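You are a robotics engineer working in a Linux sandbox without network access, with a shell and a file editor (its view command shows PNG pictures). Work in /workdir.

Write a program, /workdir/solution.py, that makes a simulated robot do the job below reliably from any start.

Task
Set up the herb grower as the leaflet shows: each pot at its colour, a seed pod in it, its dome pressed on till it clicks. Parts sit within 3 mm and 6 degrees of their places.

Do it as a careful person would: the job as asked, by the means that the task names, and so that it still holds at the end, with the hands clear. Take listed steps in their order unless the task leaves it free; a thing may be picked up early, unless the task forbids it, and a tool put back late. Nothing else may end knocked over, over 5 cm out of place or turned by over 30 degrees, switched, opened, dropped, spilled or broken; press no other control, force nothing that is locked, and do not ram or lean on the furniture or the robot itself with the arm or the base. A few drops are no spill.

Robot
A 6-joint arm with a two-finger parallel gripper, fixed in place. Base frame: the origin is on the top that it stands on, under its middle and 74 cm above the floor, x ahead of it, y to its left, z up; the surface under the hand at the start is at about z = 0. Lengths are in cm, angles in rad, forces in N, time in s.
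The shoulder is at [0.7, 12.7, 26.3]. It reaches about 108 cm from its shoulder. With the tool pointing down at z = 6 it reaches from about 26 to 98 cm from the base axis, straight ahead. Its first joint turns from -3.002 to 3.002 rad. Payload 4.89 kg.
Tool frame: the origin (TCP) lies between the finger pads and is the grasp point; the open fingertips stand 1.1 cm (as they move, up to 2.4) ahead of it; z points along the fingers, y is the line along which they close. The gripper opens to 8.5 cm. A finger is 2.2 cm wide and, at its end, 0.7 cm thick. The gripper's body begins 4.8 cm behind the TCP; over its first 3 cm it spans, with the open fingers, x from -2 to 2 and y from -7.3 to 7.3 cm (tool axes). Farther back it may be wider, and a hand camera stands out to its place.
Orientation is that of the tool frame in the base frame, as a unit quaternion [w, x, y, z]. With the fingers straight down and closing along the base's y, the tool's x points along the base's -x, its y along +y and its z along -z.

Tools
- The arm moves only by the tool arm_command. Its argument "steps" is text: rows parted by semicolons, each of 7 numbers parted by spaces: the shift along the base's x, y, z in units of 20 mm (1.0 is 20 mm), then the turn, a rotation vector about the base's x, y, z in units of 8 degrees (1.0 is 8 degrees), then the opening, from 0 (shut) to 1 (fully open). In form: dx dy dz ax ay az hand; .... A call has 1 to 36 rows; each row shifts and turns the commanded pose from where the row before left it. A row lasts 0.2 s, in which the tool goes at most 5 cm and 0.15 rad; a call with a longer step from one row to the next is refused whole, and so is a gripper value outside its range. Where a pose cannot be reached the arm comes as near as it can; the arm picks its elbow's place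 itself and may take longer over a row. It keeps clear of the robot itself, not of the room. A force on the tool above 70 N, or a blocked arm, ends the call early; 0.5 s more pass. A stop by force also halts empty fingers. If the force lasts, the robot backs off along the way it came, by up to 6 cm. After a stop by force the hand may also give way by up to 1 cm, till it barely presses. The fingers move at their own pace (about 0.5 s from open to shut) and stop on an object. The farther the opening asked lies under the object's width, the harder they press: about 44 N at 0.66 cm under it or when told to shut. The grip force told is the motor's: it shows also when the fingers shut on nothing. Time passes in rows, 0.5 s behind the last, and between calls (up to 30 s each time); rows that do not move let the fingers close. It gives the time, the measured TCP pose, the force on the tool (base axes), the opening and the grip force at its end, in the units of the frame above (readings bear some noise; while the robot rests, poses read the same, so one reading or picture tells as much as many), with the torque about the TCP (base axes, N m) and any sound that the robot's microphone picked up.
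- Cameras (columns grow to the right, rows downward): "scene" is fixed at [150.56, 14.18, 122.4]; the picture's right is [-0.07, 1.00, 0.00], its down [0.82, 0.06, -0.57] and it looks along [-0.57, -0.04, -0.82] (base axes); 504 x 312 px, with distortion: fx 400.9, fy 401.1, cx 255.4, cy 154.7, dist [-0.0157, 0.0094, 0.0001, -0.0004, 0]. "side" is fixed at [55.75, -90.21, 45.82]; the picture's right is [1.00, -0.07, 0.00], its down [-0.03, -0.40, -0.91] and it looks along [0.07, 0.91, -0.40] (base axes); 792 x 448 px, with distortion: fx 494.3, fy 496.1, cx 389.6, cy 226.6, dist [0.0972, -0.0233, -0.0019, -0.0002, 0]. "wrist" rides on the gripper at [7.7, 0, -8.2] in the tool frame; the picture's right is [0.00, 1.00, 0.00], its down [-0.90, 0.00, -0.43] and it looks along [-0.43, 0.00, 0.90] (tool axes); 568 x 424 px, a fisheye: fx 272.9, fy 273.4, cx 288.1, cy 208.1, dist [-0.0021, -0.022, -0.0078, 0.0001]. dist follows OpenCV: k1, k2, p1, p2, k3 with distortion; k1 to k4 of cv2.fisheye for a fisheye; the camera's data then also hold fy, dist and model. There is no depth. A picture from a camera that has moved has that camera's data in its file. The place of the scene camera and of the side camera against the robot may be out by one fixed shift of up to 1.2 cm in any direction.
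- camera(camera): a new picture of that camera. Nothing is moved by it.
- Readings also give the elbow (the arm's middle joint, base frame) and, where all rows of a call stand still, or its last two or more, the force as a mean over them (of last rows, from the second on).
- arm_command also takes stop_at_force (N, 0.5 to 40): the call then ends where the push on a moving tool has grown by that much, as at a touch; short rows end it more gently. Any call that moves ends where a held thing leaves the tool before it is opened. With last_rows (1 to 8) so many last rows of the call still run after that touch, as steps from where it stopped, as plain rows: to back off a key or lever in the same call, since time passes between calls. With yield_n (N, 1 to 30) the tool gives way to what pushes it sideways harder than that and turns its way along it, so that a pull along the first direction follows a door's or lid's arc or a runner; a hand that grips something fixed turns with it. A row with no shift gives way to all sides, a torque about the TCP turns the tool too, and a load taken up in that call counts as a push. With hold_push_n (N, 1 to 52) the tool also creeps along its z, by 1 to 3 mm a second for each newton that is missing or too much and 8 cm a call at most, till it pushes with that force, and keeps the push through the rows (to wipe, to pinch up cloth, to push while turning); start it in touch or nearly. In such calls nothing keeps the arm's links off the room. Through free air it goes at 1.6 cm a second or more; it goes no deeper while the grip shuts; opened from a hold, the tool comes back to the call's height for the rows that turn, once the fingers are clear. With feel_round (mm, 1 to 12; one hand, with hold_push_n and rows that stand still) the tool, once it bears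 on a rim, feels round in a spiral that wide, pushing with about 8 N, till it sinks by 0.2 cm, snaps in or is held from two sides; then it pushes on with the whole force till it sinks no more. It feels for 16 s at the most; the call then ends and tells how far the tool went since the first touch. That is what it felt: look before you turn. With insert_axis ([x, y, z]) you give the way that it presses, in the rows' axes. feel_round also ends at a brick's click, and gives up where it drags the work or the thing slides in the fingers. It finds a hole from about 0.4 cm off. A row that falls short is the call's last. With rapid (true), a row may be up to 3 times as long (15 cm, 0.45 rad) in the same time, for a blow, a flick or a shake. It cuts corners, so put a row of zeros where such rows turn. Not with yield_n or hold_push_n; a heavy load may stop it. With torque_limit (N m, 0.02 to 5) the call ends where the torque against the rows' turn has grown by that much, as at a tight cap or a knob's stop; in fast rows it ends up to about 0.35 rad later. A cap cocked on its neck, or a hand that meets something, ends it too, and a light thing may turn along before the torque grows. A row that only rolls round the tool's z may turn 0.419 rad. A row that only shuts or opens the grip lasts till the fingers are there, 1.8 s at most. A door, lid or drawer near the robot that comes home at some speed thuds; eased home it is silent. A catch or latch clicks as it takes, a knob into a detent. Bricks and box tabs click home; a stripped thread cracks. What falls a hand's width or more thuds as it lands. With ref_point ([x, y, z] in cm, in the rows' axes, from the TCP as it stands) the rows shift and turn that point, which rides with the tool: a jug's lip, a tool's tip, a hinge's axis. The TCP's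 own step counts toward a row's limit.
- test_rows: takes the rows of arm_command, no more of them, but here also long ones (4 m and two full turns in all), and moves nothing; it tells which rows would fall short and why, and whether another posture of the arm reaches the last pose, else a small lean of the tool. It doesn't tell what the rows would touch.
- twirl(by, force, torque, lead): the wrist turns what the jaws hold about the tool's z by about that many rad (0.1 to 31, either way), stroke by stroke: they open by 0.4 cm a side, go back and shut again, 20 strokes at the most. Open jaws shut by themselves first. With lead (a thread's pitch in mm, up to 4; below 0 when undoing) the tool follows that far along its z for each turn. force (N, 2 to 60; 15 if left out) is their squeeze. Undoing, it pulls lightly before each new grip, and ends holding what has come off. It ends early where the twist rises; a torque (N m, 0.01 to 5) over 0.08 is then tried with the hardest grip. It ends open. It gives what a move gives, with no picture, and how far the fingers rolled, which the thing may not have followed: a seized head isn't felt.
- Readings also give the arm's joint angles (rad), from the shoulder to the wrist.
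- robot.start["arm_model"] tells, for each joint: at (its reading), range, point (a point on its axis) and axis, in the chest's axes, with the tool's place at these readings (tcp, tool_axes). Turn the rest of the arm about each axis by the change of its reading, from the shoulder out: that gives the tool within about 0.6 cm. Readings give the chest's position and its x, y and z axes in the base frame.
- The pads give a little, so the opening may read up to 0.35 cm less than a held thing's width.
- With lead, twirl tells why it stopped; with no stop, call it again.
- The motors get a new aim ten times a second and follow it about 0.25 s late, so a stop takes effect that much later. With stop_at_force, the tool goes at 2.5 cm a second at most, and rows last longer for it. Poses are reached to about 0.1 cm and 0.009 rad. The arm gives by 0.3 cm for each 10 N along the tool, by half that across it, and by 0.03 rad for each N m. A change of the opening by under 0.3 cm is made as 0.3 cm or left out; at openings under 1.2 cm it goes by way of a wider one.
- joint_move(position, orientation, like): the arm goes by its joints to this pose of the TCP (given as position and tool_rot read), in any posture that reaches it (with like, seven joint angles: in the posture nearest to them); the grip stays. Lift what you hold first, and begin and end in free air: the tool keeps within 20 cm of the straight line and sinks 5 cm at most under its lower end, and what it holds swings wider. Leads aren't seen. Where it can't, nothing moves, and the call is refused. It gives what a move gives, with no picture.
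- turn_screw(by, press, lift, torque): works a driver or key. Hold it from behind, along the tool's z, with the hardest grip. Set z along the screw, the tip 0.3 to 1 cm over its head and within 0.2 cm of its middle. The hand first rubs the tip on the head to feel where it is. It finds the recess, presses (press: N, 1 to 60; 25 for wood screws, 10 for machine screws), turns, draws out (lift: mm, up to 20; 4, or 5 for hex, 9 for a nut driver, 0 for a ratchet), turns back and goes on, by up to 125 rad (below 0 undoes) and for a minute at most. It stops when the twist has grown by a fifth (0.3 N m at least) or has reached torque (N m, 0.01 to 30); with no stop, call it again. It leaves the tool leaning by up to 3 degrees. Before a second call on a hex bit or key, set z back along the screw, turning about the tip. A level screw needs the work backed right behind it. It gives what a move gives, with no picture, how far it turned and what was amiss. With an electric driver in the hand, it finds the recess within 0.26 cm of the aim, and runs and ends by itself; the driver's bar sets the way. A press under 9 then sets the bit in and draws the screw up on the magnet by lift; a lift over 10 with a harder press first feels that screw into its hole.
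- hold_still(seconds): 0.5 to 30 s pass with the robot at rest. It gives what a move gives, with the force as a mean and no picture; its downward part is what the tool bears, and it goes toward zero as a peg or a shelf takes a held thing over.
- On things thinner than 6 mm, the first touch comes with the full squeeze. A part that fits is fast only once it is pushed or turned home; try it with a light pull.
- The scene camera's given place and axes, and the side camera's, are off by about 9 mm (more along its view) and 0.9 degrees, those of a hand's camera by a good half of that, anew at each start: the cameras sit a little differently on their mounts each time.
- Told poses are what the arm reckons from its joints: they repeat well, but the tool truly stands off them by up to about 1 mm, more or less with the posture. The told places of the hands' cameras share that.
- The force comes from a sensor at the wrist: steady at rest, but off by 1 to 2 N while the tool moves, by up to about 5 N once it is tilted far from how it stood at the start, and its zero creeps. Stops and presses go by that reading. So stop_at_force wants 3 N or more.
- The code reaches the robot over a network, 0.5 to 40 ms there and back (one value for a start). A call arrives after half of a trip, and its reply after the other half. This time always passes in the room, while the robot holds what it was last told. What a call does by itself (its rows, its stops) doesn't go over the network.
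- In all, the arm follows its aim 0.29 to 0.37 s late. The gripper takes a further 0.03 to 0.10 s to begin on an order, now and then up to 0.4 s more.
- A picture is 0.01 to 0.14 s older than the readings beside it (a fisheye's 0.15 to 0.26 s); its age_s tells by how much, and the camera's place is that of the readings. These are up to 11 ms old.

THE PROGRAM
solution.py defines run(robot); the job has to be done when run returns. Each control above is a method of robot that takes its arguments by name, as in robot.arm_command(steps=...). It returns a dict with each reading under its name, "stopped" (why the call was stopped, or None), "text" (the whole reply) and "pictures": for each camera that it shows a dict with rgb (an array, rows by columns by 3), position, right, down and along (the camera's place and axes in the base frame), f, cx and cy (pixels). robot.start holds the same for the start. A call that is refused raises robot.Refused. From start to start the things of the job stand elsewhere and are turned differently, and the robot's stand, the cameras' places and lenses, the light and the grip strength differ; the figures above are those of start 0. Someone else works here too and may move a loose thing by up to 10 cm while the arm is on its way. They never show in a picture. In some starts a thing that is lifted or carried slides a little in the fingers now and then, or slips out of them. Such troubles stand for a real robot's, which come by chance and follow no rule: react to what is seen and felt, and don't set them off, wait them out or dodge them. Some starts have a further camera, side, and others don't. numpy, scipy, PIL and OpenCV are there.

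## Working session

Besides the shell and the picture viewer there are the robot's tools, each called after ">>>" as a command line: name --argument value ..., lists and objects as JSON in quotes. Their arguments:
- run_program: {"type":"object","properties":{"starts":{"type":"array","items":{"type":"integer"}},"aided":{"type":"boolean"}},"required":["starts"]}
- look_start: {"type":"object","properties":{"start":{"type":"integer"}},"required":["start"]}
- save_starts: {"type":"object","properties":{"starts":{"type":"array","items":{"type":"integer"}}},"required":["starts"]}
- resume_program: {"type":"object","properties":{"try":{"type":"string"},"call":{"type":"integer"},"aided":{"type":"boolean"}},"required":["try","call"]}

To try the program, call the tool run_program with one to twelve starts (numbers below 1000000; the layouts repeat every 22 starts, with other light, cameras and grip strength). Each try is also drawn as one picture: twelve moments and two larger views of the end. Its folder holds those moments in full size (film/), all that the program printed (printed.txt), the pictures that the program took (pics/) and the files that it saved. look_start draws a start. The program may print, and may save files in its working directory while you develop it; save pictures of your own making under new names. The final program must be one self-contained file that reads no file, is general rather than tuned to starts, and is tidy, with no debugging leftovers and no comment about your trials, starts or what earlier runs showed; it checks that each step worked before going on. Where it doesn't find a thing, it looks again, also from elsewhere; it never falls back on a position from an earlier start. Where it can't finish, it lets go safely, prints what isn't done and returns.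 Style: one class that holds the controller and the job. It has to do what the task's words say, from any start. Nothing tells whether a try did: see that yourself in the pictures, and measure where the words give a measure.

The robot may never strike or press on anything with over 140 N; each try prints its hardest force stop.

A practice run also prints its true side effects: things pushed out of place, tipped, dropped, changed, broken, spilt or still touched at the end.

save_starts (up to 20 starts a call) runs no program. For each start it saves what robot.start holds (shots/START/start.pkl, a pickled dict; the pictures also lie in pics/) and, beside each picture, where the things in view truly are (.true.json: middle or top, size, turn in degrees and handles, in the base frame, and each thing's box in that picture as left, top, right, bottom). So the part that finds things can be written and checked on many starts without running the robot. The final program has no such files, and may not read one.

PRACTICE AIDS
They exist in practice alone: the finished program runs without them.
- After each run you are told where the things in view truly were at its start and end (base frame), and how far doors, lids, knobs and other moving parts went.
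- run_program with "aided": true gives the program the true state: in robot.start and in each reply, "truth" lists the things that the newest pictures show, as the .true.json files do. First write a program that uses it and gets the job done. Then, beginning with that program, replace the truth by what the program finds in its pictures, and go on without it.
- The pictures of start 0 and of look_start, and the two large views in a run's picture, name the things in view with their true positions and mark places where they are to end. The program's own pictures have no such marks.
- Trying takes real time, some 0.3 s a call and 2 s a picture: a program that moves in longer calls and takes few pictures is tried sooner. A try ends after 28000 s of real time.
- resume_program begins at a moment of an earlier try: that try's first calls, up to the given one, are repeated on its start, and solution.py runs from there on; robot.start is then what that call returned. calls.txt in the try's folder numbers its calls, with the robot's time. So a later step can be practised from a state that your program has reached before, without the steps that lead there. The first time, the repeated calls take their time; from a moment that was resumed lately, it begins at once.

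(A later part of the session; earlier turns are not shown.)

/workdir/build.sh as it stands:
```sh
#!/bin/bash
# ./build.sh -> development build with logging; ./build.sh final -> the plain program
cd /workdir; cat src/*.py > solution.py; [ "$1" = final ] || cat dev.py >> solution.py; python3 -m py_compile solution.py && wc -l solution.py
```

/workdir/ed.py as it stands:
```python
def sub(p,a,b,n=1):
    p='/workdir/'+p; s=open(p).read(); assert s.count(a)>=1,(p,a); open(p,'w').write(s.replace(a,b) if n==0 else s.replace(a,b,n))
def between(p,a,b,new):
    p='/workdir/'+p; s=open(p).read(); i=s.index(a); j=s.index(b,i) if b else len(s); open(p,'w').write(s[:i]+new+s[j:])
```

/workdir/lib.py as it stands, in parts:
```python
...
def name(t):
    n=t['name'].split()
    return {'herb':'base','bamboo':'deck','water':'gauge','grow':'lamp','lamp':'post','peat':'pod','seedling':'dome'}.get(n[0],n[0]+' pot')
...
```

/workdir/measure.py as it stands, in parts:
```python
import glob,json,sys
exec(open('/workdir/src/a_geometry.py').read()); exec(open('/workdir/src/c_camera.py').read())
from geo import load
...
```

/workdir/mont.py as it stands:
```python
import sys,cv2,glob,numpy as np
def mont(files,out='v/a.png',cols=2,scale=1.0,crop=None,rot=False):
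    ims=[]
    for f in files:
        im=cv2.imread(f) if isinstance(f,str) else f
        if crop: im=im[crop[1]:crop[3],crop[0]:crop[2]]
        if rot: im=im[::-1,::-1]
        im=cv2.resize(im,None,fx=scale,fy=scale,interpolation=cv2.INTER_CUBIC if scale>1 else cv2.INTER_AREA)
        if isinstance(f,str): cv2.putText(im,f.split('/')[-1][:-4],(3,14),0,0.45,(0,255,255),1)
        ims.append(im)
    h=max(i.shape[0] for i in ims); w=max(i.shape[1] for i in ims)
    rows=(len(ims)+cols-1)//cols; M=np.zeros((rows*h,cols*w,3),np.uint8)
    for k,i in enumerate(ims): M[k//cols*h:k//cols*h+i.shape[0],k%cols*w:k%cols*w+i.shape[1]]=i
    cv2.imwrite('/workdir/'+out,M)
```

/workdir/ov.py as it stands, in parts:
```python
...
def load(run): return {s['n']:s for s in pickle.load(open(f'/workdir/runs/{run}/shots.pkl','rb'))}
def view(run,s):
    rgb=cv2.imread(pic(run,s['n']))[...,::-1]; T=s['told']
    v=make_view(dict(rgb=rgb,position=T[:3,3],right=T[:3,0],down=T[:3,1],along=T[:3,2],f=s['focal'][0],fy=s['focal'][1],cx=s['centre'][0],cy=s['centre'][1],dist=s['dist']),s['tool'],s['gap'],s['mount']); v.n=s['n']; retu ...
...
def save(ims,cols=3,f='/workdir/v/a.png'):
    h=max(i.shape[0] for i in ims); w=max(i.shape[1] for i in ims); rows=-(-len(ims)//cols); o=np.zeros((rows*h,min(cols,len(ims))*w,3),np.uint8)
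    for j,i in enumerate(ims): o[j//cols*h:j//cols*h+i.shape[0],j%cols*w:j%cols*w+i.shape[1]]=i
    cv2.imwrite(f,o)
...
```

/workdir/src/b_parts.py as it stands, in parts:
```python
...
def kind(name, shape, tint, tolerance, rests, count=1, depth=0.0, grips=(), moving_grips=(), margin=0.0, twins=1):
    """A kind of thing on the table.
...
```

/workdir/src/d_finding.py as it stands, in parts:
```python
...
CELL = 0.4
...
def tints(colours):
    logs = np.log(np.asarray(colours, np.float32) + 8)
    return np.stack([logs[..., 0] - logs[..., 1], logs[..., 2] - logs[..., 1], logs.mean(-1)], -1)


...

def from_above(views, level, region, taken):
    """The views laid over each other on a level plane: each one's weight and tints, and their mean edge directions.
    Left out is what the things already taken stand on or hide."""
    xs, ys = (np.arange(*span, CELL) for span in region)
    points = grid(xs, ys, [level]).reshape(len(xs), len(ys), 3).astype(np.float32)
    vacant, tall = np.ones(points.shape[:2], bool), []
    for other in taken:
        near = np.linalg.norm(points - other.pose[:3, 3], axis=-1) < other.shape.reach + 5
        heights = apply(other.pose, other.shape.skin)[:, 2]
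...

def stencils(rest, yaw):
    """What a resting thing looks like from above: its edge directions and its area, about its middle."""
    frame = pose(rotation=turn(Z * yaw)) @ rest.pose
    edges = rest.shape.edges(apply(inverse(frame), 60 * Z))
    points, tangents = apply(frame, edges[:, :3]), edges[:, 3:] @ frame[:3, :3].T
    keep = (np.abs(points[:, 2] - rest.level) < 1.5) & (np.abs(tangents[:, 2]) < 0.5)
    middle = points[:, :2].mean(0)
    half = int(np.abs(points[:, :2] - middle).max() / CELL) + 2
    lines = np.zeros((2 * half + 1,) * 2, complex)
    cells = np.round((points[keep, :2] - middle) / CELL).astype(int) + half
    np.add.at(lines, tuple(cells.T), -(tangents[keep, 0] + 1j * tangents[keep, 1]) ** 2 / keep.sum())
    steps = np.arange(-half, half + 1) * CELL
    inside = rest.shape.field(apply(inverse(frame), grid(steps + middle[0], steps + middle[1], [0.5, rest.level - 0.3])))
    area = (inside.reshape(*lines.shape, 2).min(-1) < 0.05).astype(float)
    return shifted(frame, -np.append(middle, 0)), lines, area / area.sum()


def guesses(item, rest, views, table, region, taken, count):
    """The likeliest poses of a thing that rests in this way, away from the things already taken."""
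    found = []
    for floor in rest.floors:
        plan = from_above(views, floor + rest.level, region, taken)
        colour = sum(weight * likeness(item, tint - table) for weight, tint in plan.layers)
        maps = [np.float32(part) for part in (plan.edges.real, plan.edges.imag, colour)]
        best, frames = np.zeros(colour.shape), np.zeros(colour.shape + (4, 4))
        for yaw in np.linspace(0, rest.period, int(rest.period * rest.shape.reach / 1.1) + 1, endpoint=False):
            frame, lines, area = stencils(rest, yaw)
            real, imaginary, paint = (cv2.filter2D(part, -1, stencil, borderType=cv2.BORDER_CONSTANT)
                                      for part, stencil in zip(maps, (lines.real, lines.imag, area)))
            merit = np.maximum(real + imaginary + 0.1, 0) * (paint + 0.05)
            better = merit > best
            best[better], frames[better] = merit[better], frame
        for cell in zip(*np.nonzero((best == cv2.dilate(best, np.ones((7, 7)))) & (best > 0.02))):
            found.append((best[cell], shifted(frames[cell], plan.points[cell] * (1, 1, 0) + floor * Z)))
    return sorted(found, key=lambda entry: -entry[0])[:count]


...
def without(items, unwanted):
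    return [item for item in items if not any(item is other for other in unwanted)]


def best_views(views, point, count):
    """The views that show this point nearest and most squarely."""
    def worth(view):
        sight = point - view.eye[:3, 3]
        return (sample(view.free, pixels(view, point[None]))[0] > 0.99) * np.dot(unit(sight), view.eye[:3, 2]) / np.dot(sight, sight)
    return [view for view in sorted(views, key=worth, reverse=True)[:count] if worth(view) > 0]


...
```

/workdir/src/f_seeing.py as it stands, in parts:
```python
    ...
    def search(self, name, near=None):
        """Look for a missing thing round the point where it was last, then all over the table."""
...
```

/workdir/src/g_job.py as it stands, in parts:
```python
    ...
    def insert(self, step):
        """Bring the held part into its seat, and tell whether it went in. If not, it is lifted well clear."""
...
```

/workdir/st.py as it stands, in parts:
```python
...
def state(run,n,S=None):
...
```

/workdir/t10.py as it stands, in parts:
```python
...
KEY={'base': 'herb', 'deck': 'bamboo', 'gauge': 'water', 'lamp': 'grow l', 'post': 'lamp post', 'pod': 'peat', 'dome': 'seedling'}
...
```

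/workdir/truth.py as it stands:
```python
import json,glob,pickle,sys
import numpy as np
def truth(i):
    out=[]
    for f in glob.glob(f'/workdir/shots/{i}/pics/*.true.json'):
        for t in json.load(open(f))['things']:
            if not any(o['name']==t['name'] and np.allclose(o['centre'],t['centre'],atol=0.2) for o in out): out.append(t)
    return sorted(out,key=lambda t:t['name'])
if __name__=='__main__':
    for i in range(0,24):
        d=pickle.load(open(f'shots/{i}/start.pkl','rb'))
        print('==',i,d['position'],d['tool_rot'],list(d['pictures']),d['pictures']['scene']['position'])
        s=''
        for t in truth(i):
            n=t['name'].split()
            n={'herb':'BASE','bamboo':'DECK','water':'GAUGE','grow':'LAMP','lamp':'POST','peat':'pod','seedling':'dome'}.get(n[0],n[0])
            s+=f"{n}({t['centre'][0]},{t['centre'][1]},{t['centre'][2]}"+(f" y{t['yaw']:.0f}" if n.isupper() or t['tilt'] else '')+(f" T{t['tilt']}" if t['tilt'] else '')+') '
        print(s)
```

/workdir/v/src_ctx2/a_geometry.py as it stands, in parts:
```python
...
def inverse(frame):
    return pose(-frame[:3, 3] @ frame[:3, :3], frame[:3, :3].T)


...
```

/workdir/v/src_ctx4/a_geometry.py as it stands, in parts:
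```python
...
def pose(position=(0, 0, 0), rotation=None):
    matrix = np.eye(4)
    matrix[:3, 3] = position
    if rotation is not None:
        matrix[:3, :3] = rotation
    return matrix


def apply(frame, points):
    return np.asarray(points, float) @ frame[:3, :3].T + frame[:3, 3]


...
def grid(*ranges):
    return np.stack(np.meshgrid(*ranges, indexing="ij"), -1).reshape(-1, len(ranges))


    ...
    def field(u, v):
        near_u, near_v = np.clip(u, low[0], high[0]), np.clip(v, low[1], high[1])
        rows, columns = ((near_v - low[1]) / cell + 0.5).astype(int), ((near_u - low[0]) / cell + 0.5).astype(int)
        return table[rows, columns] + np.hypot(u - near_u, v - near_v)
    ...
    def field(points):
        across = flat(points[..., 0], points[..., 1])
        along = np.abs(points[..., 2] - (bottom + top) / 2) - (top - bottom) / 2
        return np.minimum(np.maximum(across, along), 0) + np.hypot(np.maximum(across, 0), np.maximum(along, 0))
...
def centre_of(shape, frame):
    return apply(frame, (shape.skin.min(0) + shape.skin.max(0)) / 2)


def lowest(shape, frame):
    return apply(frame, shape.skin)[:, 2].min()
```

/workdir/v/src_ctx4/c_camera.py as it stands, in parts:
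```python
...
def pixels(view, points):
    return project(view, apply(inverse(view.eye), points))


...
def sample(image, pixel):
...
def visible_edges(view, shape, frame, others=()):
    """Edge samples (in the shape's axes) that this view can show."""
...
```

View /workdir/v/a.png

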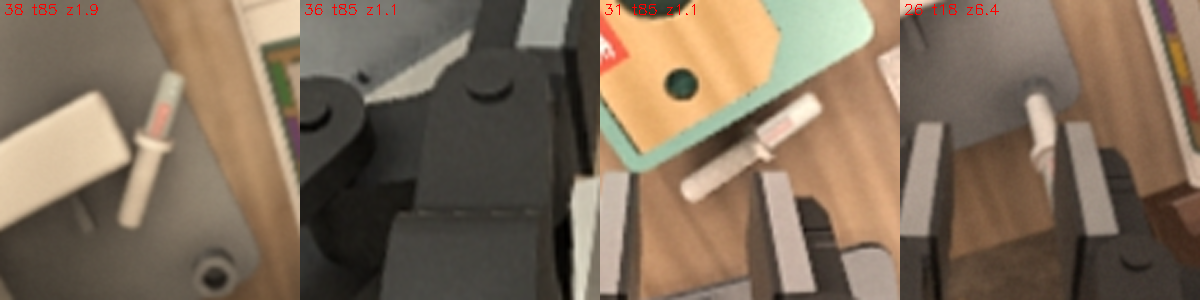

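```bash
cd /workdir && nproc && cat par.sh && cat > ep.py <<'EOF'
"""episodes(): logged searches for a lost part, with the truth"""
from st import *
import re, glob
def episodes(runs):
    out=[]
    for run in runs:
        S=load(run); cur=None; seen=[]
        for l in open(f'runs/{run}/log.txt'):
            m=re.search(r'>> search ([a-z]+(?: pot)?) \[(.*)\]',l)
            if m: cur=dict(run=run,name=m[1],near=np.array(m[2].split(),float),adds=[]); continue
            m=re.search(r' add ([a-z]+(?: pot)?) \(pic(\d+)(.*)\) -> (\w+)',l)
            if m and cur: 
                n=10 if '..10' in m[3] else m[3].count('pic')+1
                cur['adds'].append((list(range(int(m[2]),int(m[2])+n)),m[4]=='True'))
            if 'search ->' in l and cur and cur['adds']:
                pics=[n for a,_ in cur['adds'] for n in a]; s=S[pics[0]]; name=cur['name']; key=KEY.get(name,name.split()[0]+' ')
                known=[centre_of(K[name].shape,P) for m,P in s['things'] if m==name]
                ts=[t for n in pics for t in S[n]['truth'] if t['name'].startswith(key) and all(np.linalg.norm(c-t['centre'])>2 for c in known)]
                ts.sort(key=lambda t:np.linalg.norm((cur['near']-t['centre'])[:2]))
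                cur['true']=ts[0] if ts else None
                nx=S.get(pics[-1]+1); got=[P for m,P in nx['things'] if m==name and all(np.linalg.norm(centre_of(K[name].shape,P)-c)>.01 for c in known)] if nx else []
                cur['got']=got[-1] if got and cur['adds'][-1][1] else None
                sig=(name,cur['true'] and tuple(np.round(cur['true']['centre'])))
                if sig not in seen or not cur['true']: out.append(cur)
                seen.append(sig); cur=None
    return out
if __name__=='__main__':
    runs=sorted(p[5:] for p in glob.glob('runs/0[12]*') if p[5:8] in('018','019','020','021'))
    E=episodes(runs); pickle.dump(E,open('v/episodes.pkl','wb')); print(len(E))
    for k,e in enumerate(E):
        t=e['true']; err=np.linalg.norm(centre_of(K[e['name']].shape,e['got'])-t['centre']) if t and e['got'] is not None else None
        if t and (err is None or err>.8 or len(e['adds'])>1):
            print(k,e['run'][:3],e['run'][-3:],e['name'],'pic',e['adds'][0][0][0],t['centre'],'t',t['tilt'],'d%.0f'%np.linalg.norm((e['near']-t['centre'])[:2]),''.join('NY'[a[1]] for a in e['adds']),'' if err is None else '%.1f'%err)
    print('no truth',[(k,e['name'],''.join('NY'[a[1]] for a in e['adds'])) for k,e in enumerate(E) if not e['true']])
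EOF
./build.sh final >/dev/null; python3 ep.py
```

```text
2
#!/bin/bash
# par.sh script.py a b c ... : split the arguments over two processes
export OMP_NUM_THREADS=1 OPENBLAS_NUM_THREADS=1; s=$1; shift; a=(); b=(); k=0
for x in "$@"; do if ((k++ % 2)); then b+=($x); else a+=($x); fi; done
python3 $s "${a[@]}" > v/o1.txt 2>&1 & python3 $s "${b[@]}" > v/o2.txt 2>&1; wait; cat v/o1.txt v/o2.txt | sed 's/np.float64//g;s/np.float32//g'
180
7 018 317 dome pic 83 [46.4, -21.9, 2.5] t 180 d13 Y 1.0
9 018 317 dome pic 163 [49.8, 3.0, 8.7] t 180 d4 NNNN 
16 018 321 post pic 107 [104.0, 23.1, 0.8] t 90 d4 Y 
21 018 326 post pic 86 [139.6, 20.5, -73.2] t 90 d34 NNNN 
23 019 313 dome pic 36 [44.1, 0.9, 9.0] t 159 d4 NNNN 
24 019 313 dome pic 101 [66.6, -8.4, 1.7] t 180 d4 NNNN 
25 019 313 dome pic 136 [70.3, -8.8, 1.7] t 180 d0 NNNN 
26 019 313 dome pic 171 [72.4, -5.8, 1.7] t 180 d4 NNNN 
27 019 313 dome pic 233 [48.1, 3.8, 9.3] t 130 d3 NNNN 
28 019 313 dome pic 298 [66.3, -11.1, 1.7] t 180 d4 NNNN 
29 019 313 dome pic 333 [70.5, -11.8, 1.7] t 180 d1 NNNN 
30 019 313 dome pic 368 [72.7, -9.4, 1.7] t 180 d4 NNNN 
31 019 313 dome pic 438 [72.9, -9.5, 1.7] t 180 d4 NNNN 
32 019 313 dome pic 479 [52.2, 4.6, 10.1] t 144 d3 NNNN 
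39 021 330 gauge pic 31 [70.4, 26.3, 1.1] t 85 d10 Y 4.0
44 021 330 yellow pot pic 76 [55.1, 4.5, 11.2] t 0 d6 NN 
47 021 330 pod pic 121 [52.8, -1.6, 9.7] t 0 d5 NN 
48 021 330 pod pic 141 [27.1, -12.0, 1.4] t 85 d9 Y 33.3
51 021 330 dome pic 195 [53.2, -9.0, 1.7] t 0 d15 NN 
55 021 330 lamp pic 239 [78.6, 2.5, 1.2] t 161 d18 Y 1.3
56 021 330 lamp pic 244 [84.8, 1.3, 1.2] t 161 d6 Y 1.2
57 021 330 lamp pic 293 [70.9, -5.0, 1.2] t 161 d0 Y 0.8
59 021 332 gauge pic 26 [83.8, 38.5, 6.4] t 18 d4 NN 
60 021 332 green pot pic 51 [41.9, -7.6, 9.7] t 18 d2 NN 
62 021 332 yellow pot pic 86 [42.6, -14.9, 2.1] t 75 d9 NN 
68 021 332 post pic 161 [93.4, 13.8, 3.9] t 90 d5 Y 27.0
69 021 333 deck pic 16 [65.6, 9.6, 0.4] t 180 d13 Y 2.9
70 021 333 gauge pic 38 [77.2, 30.2, 1.9] t 85 d6 Y 
71 021 333 green pot pic 61 [57.3, -4.4, 10.3] t 2 d2 NN 
74 021 333 red pot pic 106 [40.0, 9.6, 8.6] t 127 d6 NN 
79 021 333 post pic 215 [92.4, 17.3, 3.9] t 90 d5 Y 25.3
80 021 335 deck pic 16 [71.3, 5.1, 2.6] t 25 d7 NY 1.5
81 021 335 gauge pic 36 [105.4, 30.1, 1.1] t 85 d24 Y 
82 021 335 green pot pic 59 [46.0, -6.9, 9.6] t 0 d4 NN 
84 021 335 yellow pot pic 94 [45.5, -6.5, 9.6] t 0 d5 NN 
85 021 335 red pot pic 119 [59.3, 1.9, 9.6] t 0 d6 NN 
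94 021 336 deck pic 16 [67.4, 10.2, 7.4] t 0 d4 NN 
97 021 337 gauge pic 31 [64.6, 24.6, 1.1] t 85 d7 NN 
98 021 337 green pot pic 56 [61.5, 2.4, 2.1] t 75 d13 NY 
100 021 337 yellow pot pic 109 [54.3, 5.8, 11.2] t 0 d5 NN 
106 021 337 post pic 186 [120.0, 5.0, -73.2] t 90 d33 NN 
113 021 339 yellow pot pic 70 [46.4, 6.4, 8.3] t 49 d6 NN 
115 021 339 red pot pic 137 [46.0, 6.6, 8.6] t 102 d1 NN 
126 021 342 gauge pic 26 [71.9, 35.4, 1.1] t 85 d13 NN 
127 021 342 green pot pic 51 [41.9, -10.8, 9.6] t 0 d3 NN 
130 021 342 yellow pot pic 91 [42.6, -12.4, 9.1] t 75 d4 NN 
132 021 342 pod pic 126 [50.0, -18.6, 1.4] t 85 d8 NY 0.1
147 021 345 yellow pot pic 82 [75.4, -5.0, 2.1] t 75 d22 NY 0.0
159 021 345 post pic 192 [133.9, -19.9, -73.2] t 90 d44 NY 125.3
162 021 348 gauge pic 31 [69.7, 21.6, 1.1] t 85 d5 Y 
165 021 348 yellow pot pic 71 [71.9, -3.3, 2.1] t 75 d19 NY 0.1
168 021 348 pod pic 111 [56.3, -5.5, 1.4] t 85 d8 NY 0.0
172 021 348 dome pic 161 [50.9, -3.7, 8.7] t 0 d5 NN 
173 021 348 dome pic 201 [78.4, -34.0, -72.3] t 180 d12 NN 
no truth [(50, 'dome', 'NN'), (77, 'dome', 'Y'), (88, 'dome', 'Y'), (104, 'dome', 'Y'), (119, 'dome', 'Y'), (135, 'dome', 'NY'), (154, 'dome', 'Y')]
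```

```bash
cd /workdir && cat > epv.py <<'EOF'
"""epv.py k k ... : the best view of each episode's true place"""
from ep import *
E=pickle.load(open('v/episodes.pkl','rb')); ims=[]
for k in map(int,sys.argv[1:]):
    e=E[k]; S=load(e['run']); t=e['true']; c=np.array(t['centre'],float)
    vs=[view(e['run'],S[n]) for a,_ in e['adds'][:2] for n in a]; v=(best_views(vs,c,1) or vs)[0]; p=pixels(v,c[None])[0]
    r=int(273*(K[e['name']].shape.reach*.6+4)/np.linalg.norm(c-v.eye[:3,3]))
    im=cv2.resize(cv2.getRectSubPix(v.rgb[...,::-1].copy(),(2*r,2*r),tuple(map(float,p))),(230,230),interpolation=cv2.INTER_CUBIC)
    cv2.putText(im,f"{k} {e['name']} t{t['tilt']} z{c[2]}",(3,14),0,.45,(0,0,255)); ims.append(im)
save(ims,6)
EOF
python3 epv.py 9 23 27 32 172 51 39 59 97 126 44 47 48 60 62 71 74 82 113 115 130 55 68 79 69 80 94 24 127 100
```

```text
(no output)
```

View /workdir/v/a.png

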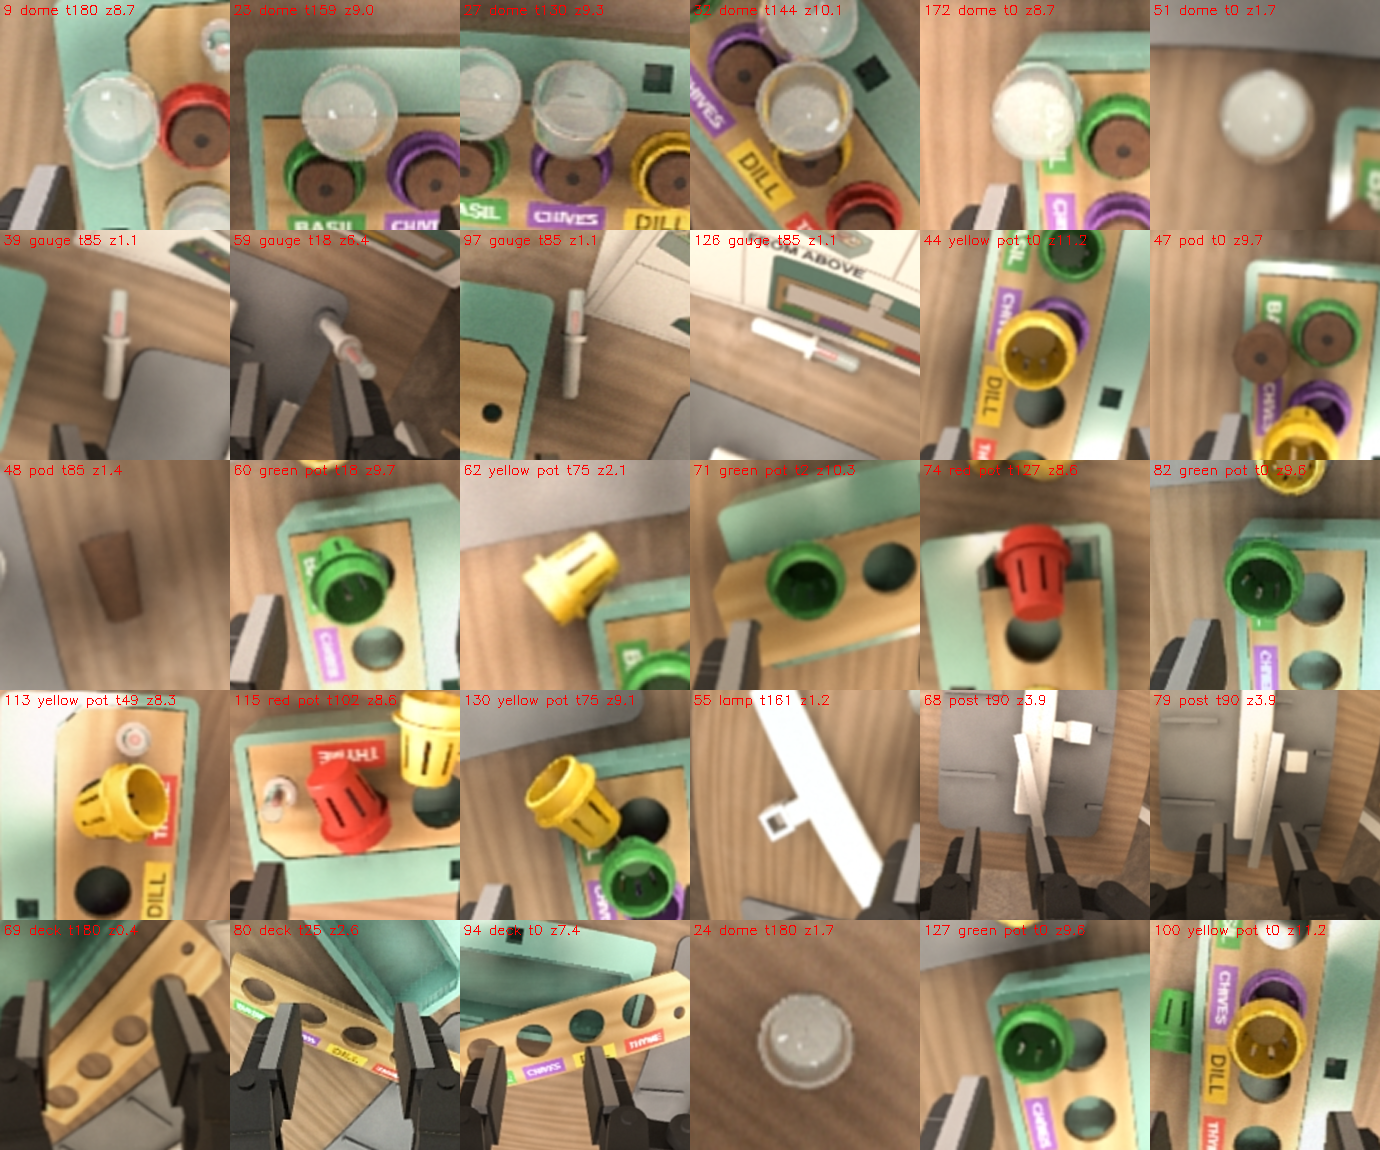

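```bash
cd /workdir && cp -r src v/src_ctx5 && cat t3.py lib.py off.py | head -70; cat ed.py
```

```text
from lib import *
K=kit()
def err(f,T):
    c=centre_of(f.kind.shape,f.pose); ts=[t for t in T if name(t)==f.kind.name]
    if not ts: return f'@{c.round(0)}'
    t=min(ts,key=lambda t:np.linalg.norm(c-t['centre'])); d=c-t['centre']
    tilt=np.degrees(angle_between(f.pose[:3,2],Z))
    if np.linalg.norm(d)>3: return f'@{c.round(0)}t{tilt:.0f}'
    s=f'[{d[0]:.2f} {d[1]:.2f} {d[2]:.2f}]'
    if abs(tilt-t['tilt'])>2: s+=f't{tilt:.0f}/{t["tilt"]}'
    if f.kind.name in('base','deck','lamp'): s+=f'y{(np.degrees(bearing(f.pose[:3,0]))-t["yaw"]+180)%360-180:.1f}'
    return s
def brief(f,T):
    c=centre_of(f.kind.shape,f.pose); ts=[t for t in T if name(t)==f.kind.name]
    if not ts: return f'@{c[0]:.0f},{c[1]:.0f}y{np.degrees(bearing(f.pose[:3,0])):.0f}'
    t=min(ts,key=lambda t:np.linalg.norm(c-t['centre'])); d=np.linalg.norm(c-t['centre']); tilt=np.degrees(angle_between(f.pose[:3,2],Z))
    if d>3: return '?' if f.kind.name=='dome' else err(f,T)
    return err(f,T) if d>0.8 or abs(tilt-t['tilt'])>9 else ''
if __name__=='__main__':
  for i in map(int,sys.argv[1:]):
    t0=time.time(); vs=survey(i); tb=table_tint(vs); T=truth(i); taken=[]
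    vs=survey(i,np.load(f'v/mount{i}.npy')); print('==',i,end=' ')
    for n in ['base','deck','leaflet','heap','lamp','post','gauge','green pot','purple pot','yellow pot','red pot','pod','dome']:
        if n=='heap':
            h=heaps(vs,tb,taken); taken+=h; print(' heap',[(x.pose[:2,3].round(0).tolist(),round(x.shape.reach)) for x in h],end=';'); continue
        c=4 if n in('pod','dome') else 1
        f=find(K[n],vs,tb,WORKSPACE,taken,c); taken+=f[:c]
        print(' '+n[:4],' '.join(f'{x.score:.2f}'+brief(x,T) for x in f[:c])+'|'+' '.join(f'{x.score:.2f}' for x in f[c:c+1]),end=';')
    print(f' {time.time()-t0:.0f}s',flush=True)
    pickle.dump([(x.kind.name,x.pose) for x in taken],open(f'v/found{i}.pkl','wb'))
import glob,json,sys,pickle,time
for f in sorted(glob.glob('/workdir/src/[a-d]_*.py')): exec(compile(open(f).read(),f,'exec'))
from mont import mont
from truth import truth
def survey(i,mount=np.eye(4)):
    d=glob.glob(f'/workdir/runs/009_start{i}/survey.pkl')+glob.glob(f'/workdir/runs/010_start{i}/survey.pkl')
    return [make_view(o['pic'],o['tool'],o['gap'],mount) for o in pickle.load(open(d[0],'rb'))]
def name(t):
    n=t['name'].split()
    return {'herb':'base','bamboo':'deck','water':'gauge','grow':'lamp','lamp':'post','peat':'pod','seedling':'dome'}.get(n[0],n[0]+' pot')
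def draw(view,items,scale=3,pad=12):
    im=cv2.resize(view.rgb[:,:,::-1],None,fx=scale,fy=scale,interpolation=cv2.INTER_CUBIC); allp=[]
    for shape,frame in items:
        e,_=visible_edges(view,shape,frame)
        if len(e)==0: continue
        px,_=outline_pixels(view,frame,e); allp.append(px)
        for u in (px+.5)*scale-.5: cv2.circle(im,(int(round(u[0])),int(round(u[1]))),1 if scale>1.5 else 0,(255,0,0),-1)
    if not allp or pad is None: return im
    a=np.vstack(allp); lo=np.maximum((a.min(0)-pad)*scale,0).astype(int); hi=((a.max(0)+pad)*scale).astype(int)
    return np.ascontiguousarray(im[lo[1]:hi[1],lo[0]:hi[0]])
import glob,json,sys,pickle,time
exec(compile(''.join(open(f).read() for f in sorted(glob.glob('/workdir/src/*.py'))),'/workdir/solution.py','exec'))
from mont import mont
from truth import truth
def survey(i,mount=np.eye(4)):
    d=glob.glob(f'/workdir/runs/009_start{i}/survey.pkl')+glob.glob(f'/workdir/runs/010_start{i}/survey.pkl')
    return [make_view(o['pic'],o['tool'],o['gap'],mount) for o in pickle.load(open(d[0],'rb'))]
def gardener(i):
    g=Gardener(Record(start=pickle.load(open(f'/workdir/shots/{i}/start.pkl','rb'))))
    g.things=[thing(g.kinds[n],p) for n,p in pickle.load(open(f'/workdir/v/found{i}.pkl','rb')) if n!='heap']
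    g.base=g.things[0]; g.built=[g.base]; g.mount=np.load(f'/workdir/v/mount{i}.npy'); g.overview=survey(i,g.mount); g.table=table_tint(g.overview)
    g.things+=heaps(g.overview,g.table,g.things); g.choose_foot(g.known('post')[0])
    feet = np.vstack([apply(part.pose, part.shape.skin) for part in g.things])
    g.outline = cv2.convexHull(np.float32(feet[feet[:, 2] < 3, :2]))[:, 0]
    return g
def sub(p,a,b,n=1):
    p='/workdir/'+p; s=open(p).read(); assert s.count(a)>=1,(p,a); open(p,'w').write(s.replace(a,b) if n==0 else s.replace(a,b,n))
def between(p,a,b,new):
    p='/workdir/'+p; s=open(p).read(); i=s.index(a); j=s.index(b,i) if b else len(s); open(p,'w').write(s[:i]+new+s[j:])
```

```bash
cd /workdir && cat > /tmp/e1.py <<'EOF'
import sys; sys.path.insert(0,'/workdir')
from ed import *
between('src/d_finding.py','def from_above(','def stencils(','''def unexplained(view, things):
    """A view in which the edges of these things are blanked out."""
    lines = np.zeros(view.free.shape, np.uint8)
    for known in things:
        edges = visible_edges(view, known.shape, known.pose, without(things, [known]))
        ends = [pixels(view, apply(known.pose, edges[:, :3] + side * edges[:, 3:])) for side in (-0.2, 0.2)]
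        cv2.polylines(lines, list(np.round(np.stack(ends, 1) * 16).astype(np.int32)), False, 1, 2, shift=4)
    return Record(**{**vars(view), "free": view.free * (1 - lines), "whole": view.free})


def from_above(views, level, region, taken):
    """The views laid over each other on a level plane: each one's weight and tints, and their mean edge directions.
    Left out is what these things stand on or hide."""
    xs, ys = (np.arange(*span, CELL) for span in region)
    points = grid(xs, ys, [level]).reshape(len(xs), len(ys), 3).astype(np.float32)
    vacant, tall = np.ones(points.shape[:2], bool), []
    for other in taken:
        near = np.linalg.norm((points - other.pose[:3, 3])[..., :2], axis=-1) < other.shape.reach + 1
        heights = apply(other.pose, other.shape.skin)[:, 2]
        for z in np.percentile(heights, (5, 60)):
            vacant[near] &= other.shape.field(apply(inverse(other.pose), points[near] * (1, 1, 0) + z * Z)) > 0.2
        tall += [(other, heights.max())] * int(heights.max() > level + 3 and other.shape.reach > 15)
    layers, edges, total = [], 0, 0
    for view in views:
        at, sight = pixels(view, points), view.eye[:3, 3] - points
        length = np.linalg.norm(sight, axis=-1)
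        weight = vacant * (sample(view.free, at) > 0.9) * (sight[..., 2] / length) ** 4 * np.minimum(40 / length, 1.5) ** 2
        for other, top in tall:
            rising = sight[::3, ::3] / sight[::3, ::3, 2:]
            gaps = [other.shape.field(apply(inverse(other.pose), points[::3, ::3] + rising * (z - level)))
                    for z in np.linspace(level, top, 10)]
            weight *= cv2.resize(np.min(gaps, 0), weight.shape[::-1]) > other.kind.margin
        image = sample(view.smooth, at)
        along_x, along_y = (cv2.Scharr(image, cv2.CV_32F, k, 1 - k) / 32 for k in range(2))
        doubled = np.sum((along_x + 1j * along_y) ** 2, -1)
        edges, total = edges + weight * doubled / (np.abs(doubled) + 9.0 ** 2), total + weight
        layers.append((weight, tints(image)))
    total = np.maximum(total, 0.25)
    return Record(points=points, edges=edges / total, layers=[(weight / total, tint) for weight, tint in layers])


''')
sub('src/d_finding.py','''def guesses(item, rest, views, table, region, taken, count):
    """The likeliest poses of a thing that rests in this way, away from the things already taken."""
    found = []
    for floor in rest.floors:
        plan = from_above(views, floor + rest.level, region, taken)''','''def guesses(item, rest, floors, views, table, region, taken, count):
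    """The likeliest poses of a thing that rests in this way, away from the things already taken."""
    found = []
    for floor in floors:
        higher = [other for other in taken if highest(other.shape, other.pose) > floor + rest.level - 0.3]
        plan = from_above(views, floor + rest.level, region, higher)''')
sub('src/a_geometry.py','''def lowest(shape, frame):
    return apply(frame, shape.skin)[:, 2].min()
''','''def lowest(shape, frame):
    return apply(frame, shape.skin)[:, 2].min()


def highest(shape, frame):
    return apply(frame, shape.skin)[:, 2].max()
''')
sub('src/d_finding.py','(sample(view.free, pixels(view, point[None]))[0] > 0.99)','(sample(getattr(view, "whole", view.free), pixels(view, point[None]))[0] > 0.99)')
EOF
python3 /tmp/e1.py; cat > t26.py <<'EOF'
"""stage 1: is the true place among the stencil guesses?"""
from ep import *
E=pickle.load(open('v/episodes.pkl','rb'))
def setup(e):
    S=load(e['run']); g=state(e['run'],e['adds'][0][0][0],S); g.things=[t for t in g.things]
    return g,S
if __name__=='__main__':
  for k in map(int,sys.argv[1:]):
    e=E[k]; g,S=setup(e); item=g.kinds[e['name']]; t=e['true']; t0=time.time()
    vs=[unexplained(view(e['run'],S[n]),g.things) for n in e['adds'][0][0]]; t1=time.time()
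    region=[(m-30,m+30) for m in e['near'][:2]]; out=[]
    for j,rest in enumerate(item.rests):
        for merit,G in guesses(item,rest,rest.floors+(3.2,7,8.6),vs,g.table,region,g.things,12):
            out.append((merit,j,np.linalg.norm((centre_of(item.shape,G)-t['centre'])[:2]),centre_of(item.shape,G)[2]-t['centre'][2]))
    out.sort(reverse=True); good=[(r,o) for r,o in enumerate(out) if o[2]<2.5]
    print(k,e['name'],'t',t['tilt'],'z',t['centre'][2],'|',' '.join('#%d m%.2f r%d d%.1f dz%.1f;'%(r,*o) for r,o in good[:3]),'false %.2f'%max([o[0] for o in out if o[2]>=4]+[0]),'%.0fs %.0fs'%(t1-t0,time.time()-t1),flush=True)
EOF
./par.sh t26.py 9 23 27 32 172 51 39 59 97 126 44 47 48 60 62 71 74 82 113 115 130 68 79 80 94 24 127 100 70 162 | sort -n
```

```text
9 dome t 180 z 8.7 | #3 m0.25 r1 d0.3 dz0.0; #4 m0.25 r0 d0.3 dz1.6; #5 m0.19 r1 d0.8 dz1.6; false 0.30 0s 0s
23 dome t 159 z 9.0 | #0 m0.23 r0 d0.8 dz1.3; #1 m0.21 r1 d0.3 dz-0.3; #2 m0.20 r1 d0.4 dz1.3; false 0.16 0s 0s
24 dome t 180 z 1.7 | #0 m0.42 r0 d0.2 dz0.4; #1 m0.40 r1 d0.3 dz0.4; #2 m0.37 r0 d0.2 dz3.2; false 0.13 0s 0s
27 dome t 130 z 9.3 | #0 m0.28 r1 d0.8 dz-0.6; #2 m0.26 r0 d0.8 dz1.0; #5 m0.22 r0 d0.6 dz-0.6; false 0.27 0s 0s
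32 dome t 144 z 10.1 | #5 m0.22 r1 d0.3 dz-1.4; #6 m0.21 r1 d0.9 dz0.2; #10 m0.17 r0 d0.3 dz0.2; false 0.24 0s 0s
39 gauge t 85 z 1.1 | #0 m0.48 r1 d0.3 dz0.4; #14 m0.28 r1 d1.1 dz3.2; false 0.34 0s 1s
44 yellow pot t 0 z 11.2 | #0 m0.33 r0 d0.2 dz-1.6; #1 m0.32 r0 d0.5 dz0.0; #2 m0.31 r2 d0.2 dz0.0; false 0.29 0s 1s
47 pod t 0 z 9.7 | #0 m0.32 r0 d0.2 dz0.0; #2 m0.25 r2 d0.2 dz0.0; #8 m0.19 r2 d0.8 dz-3.8; false 0.28 0s 1s
48 pod t 85 z 1.4 | #0 m0.54 r1 d0.3 dz0.4; #7 m0.33 r1 d0.7 dz3.2; #11 m0.27 r2 d0.6 dz1.7; false 0.46 0s 1s
51 dome t 0 z 1.7 | #0 m0.64 r0 d0.2 dz0.4; #1 m0.56 r1 d0.4 dz0.4; #3 m0.49 r0 d0.7 dz3.2; false 0.49 0s 0s
59 gauge t 18 z 6.4 |  false 0.49 0s 1s
60 green pot t 18 z 9.7 | #0 m0.46 r2 d0.9 dz-0.1; #1 m0.45 r0 d0.6 dz-0.1; #2 m0.38 r0 d0.9 dz1.5; false 0.06 0s 1s
62 yellow pot t 75 z 2.1 | #0 m0.21 r1 d0.3 dz0.4; #1 m0.18 r1 d0.3 dz0.4; #5 m0.15 r1 d0.8 dz3.2; false 0.16 0s 1s
68 post t 90 z 3.9 |  false 0.33 0s 1s
70 gauge t 85 z 1.9 | #0 m0.52 r1 d0.2 dz-0.4; #3 m0.35 r1 d0.2 dz2.4; false 0.36 0s 1s
71 green pot t 2 z 10.3 | #0 m0.45 r0 d0.4 dz-0.7; #1 m0.42 r2 d0.1 dz-0.7; #2 m0.32 r0 d0.6 dz0.9; false 0.07 0s 1s
74 red pot t 127 z 8.6 | #0 m0.47 r1 d0.3 dz0.5; #1 m0.37 r1 d0.4 dz0.5; #2 m0.36 r1 d0.7 dz2.1; false 0.07 0s 1s
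79 post t 90 z 3.9 | #11 m0.31 r0 d1.8 dz3.9; false 0.43 0s 1s
80 deck t 25 z 2.6 | #0 m0.22 r0 d0.3 dz1.0; #1 m0.21 r0 d1.0 dz-0.6; #3 m0.18 r0 d0.6 dz-1.9; false 0.19 0s 2s
82 green pot t 0 z 9.6 | #0 m0.51 r2 d0.3 dz0.0; #1 m0.44 r0 d0.3 dz0.0; #2 m0.30 r1 d0.3 dz1.1; false 0.08 0s 1s
94 deck t 0 z 7.4 | #0 m0.43 r0 d0.1 dz0.0; #1 m0.30 r0 d0.5 dz1.6; false 0.26 0s 2s
97 gauge t 85 z 1.1 | #11 m0.27 r1 d0.4 dz0.4; false 0.33 0s 1s
100 yellow pot t 0 z 11.2 | #0 m0.37 r2 d0.3 dz0.0; #1 m0.34 r0 d0.2 dz-1.6; #2 m0.31 r0 d0.6 dz0.0; false 0.21 0s 1s
113 yellow pot t 49 z 8.3 | #2 m0.20 r0 d0.9 dz-2.5; #3 m0.20 r2 d1.3 dz-2.5; #5 m0.19 r1 d0.0 dz0.8; false 0.21 0s 1s
115 red pot t 102 z 8.6 | #0 m0.48 r1 d0.2 dz0.5; #1 m0.39 r1 d0.2 dz0.5; #2 m0.37 r0 d1.6 dz-2.8; false 0.09 0s 1s
126 gauge t 85 z 1.1 | #8 m0.31 r1 d0.6 dz3.2; false 0.53 0s 1s
127 green pot t 0 z 9.6 | #0 m0.52 r2 d0.2 dz0.0; #1 m0.49 r0 d0.2 dz0.0; #2 m0.42 r2 d0.7 dz1.6; false 0.08 0s 1s
130 yellow pot t 75 z 9.1 | #0 m0.29 r1 d0.2 dz0.0; #1 m0.26 r1 d0.4 dz1.6; #7 m0.19 r2 d1.1 dz2.1; false 0.22 0s 1s
162 gauge t 85 z 1.1 | #0 m0.39 r1 d0.1 dz0.4; false 0.38 0s 1s
172 dome t 0 z 8.7 | #0 m0.44 r1 d0.4 dz0.0; #1 m0.43 r0 d0.3 dz1.6; #2 m0.38 r0 d0.6 dz0.0; false 0.23 0s 0s
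```

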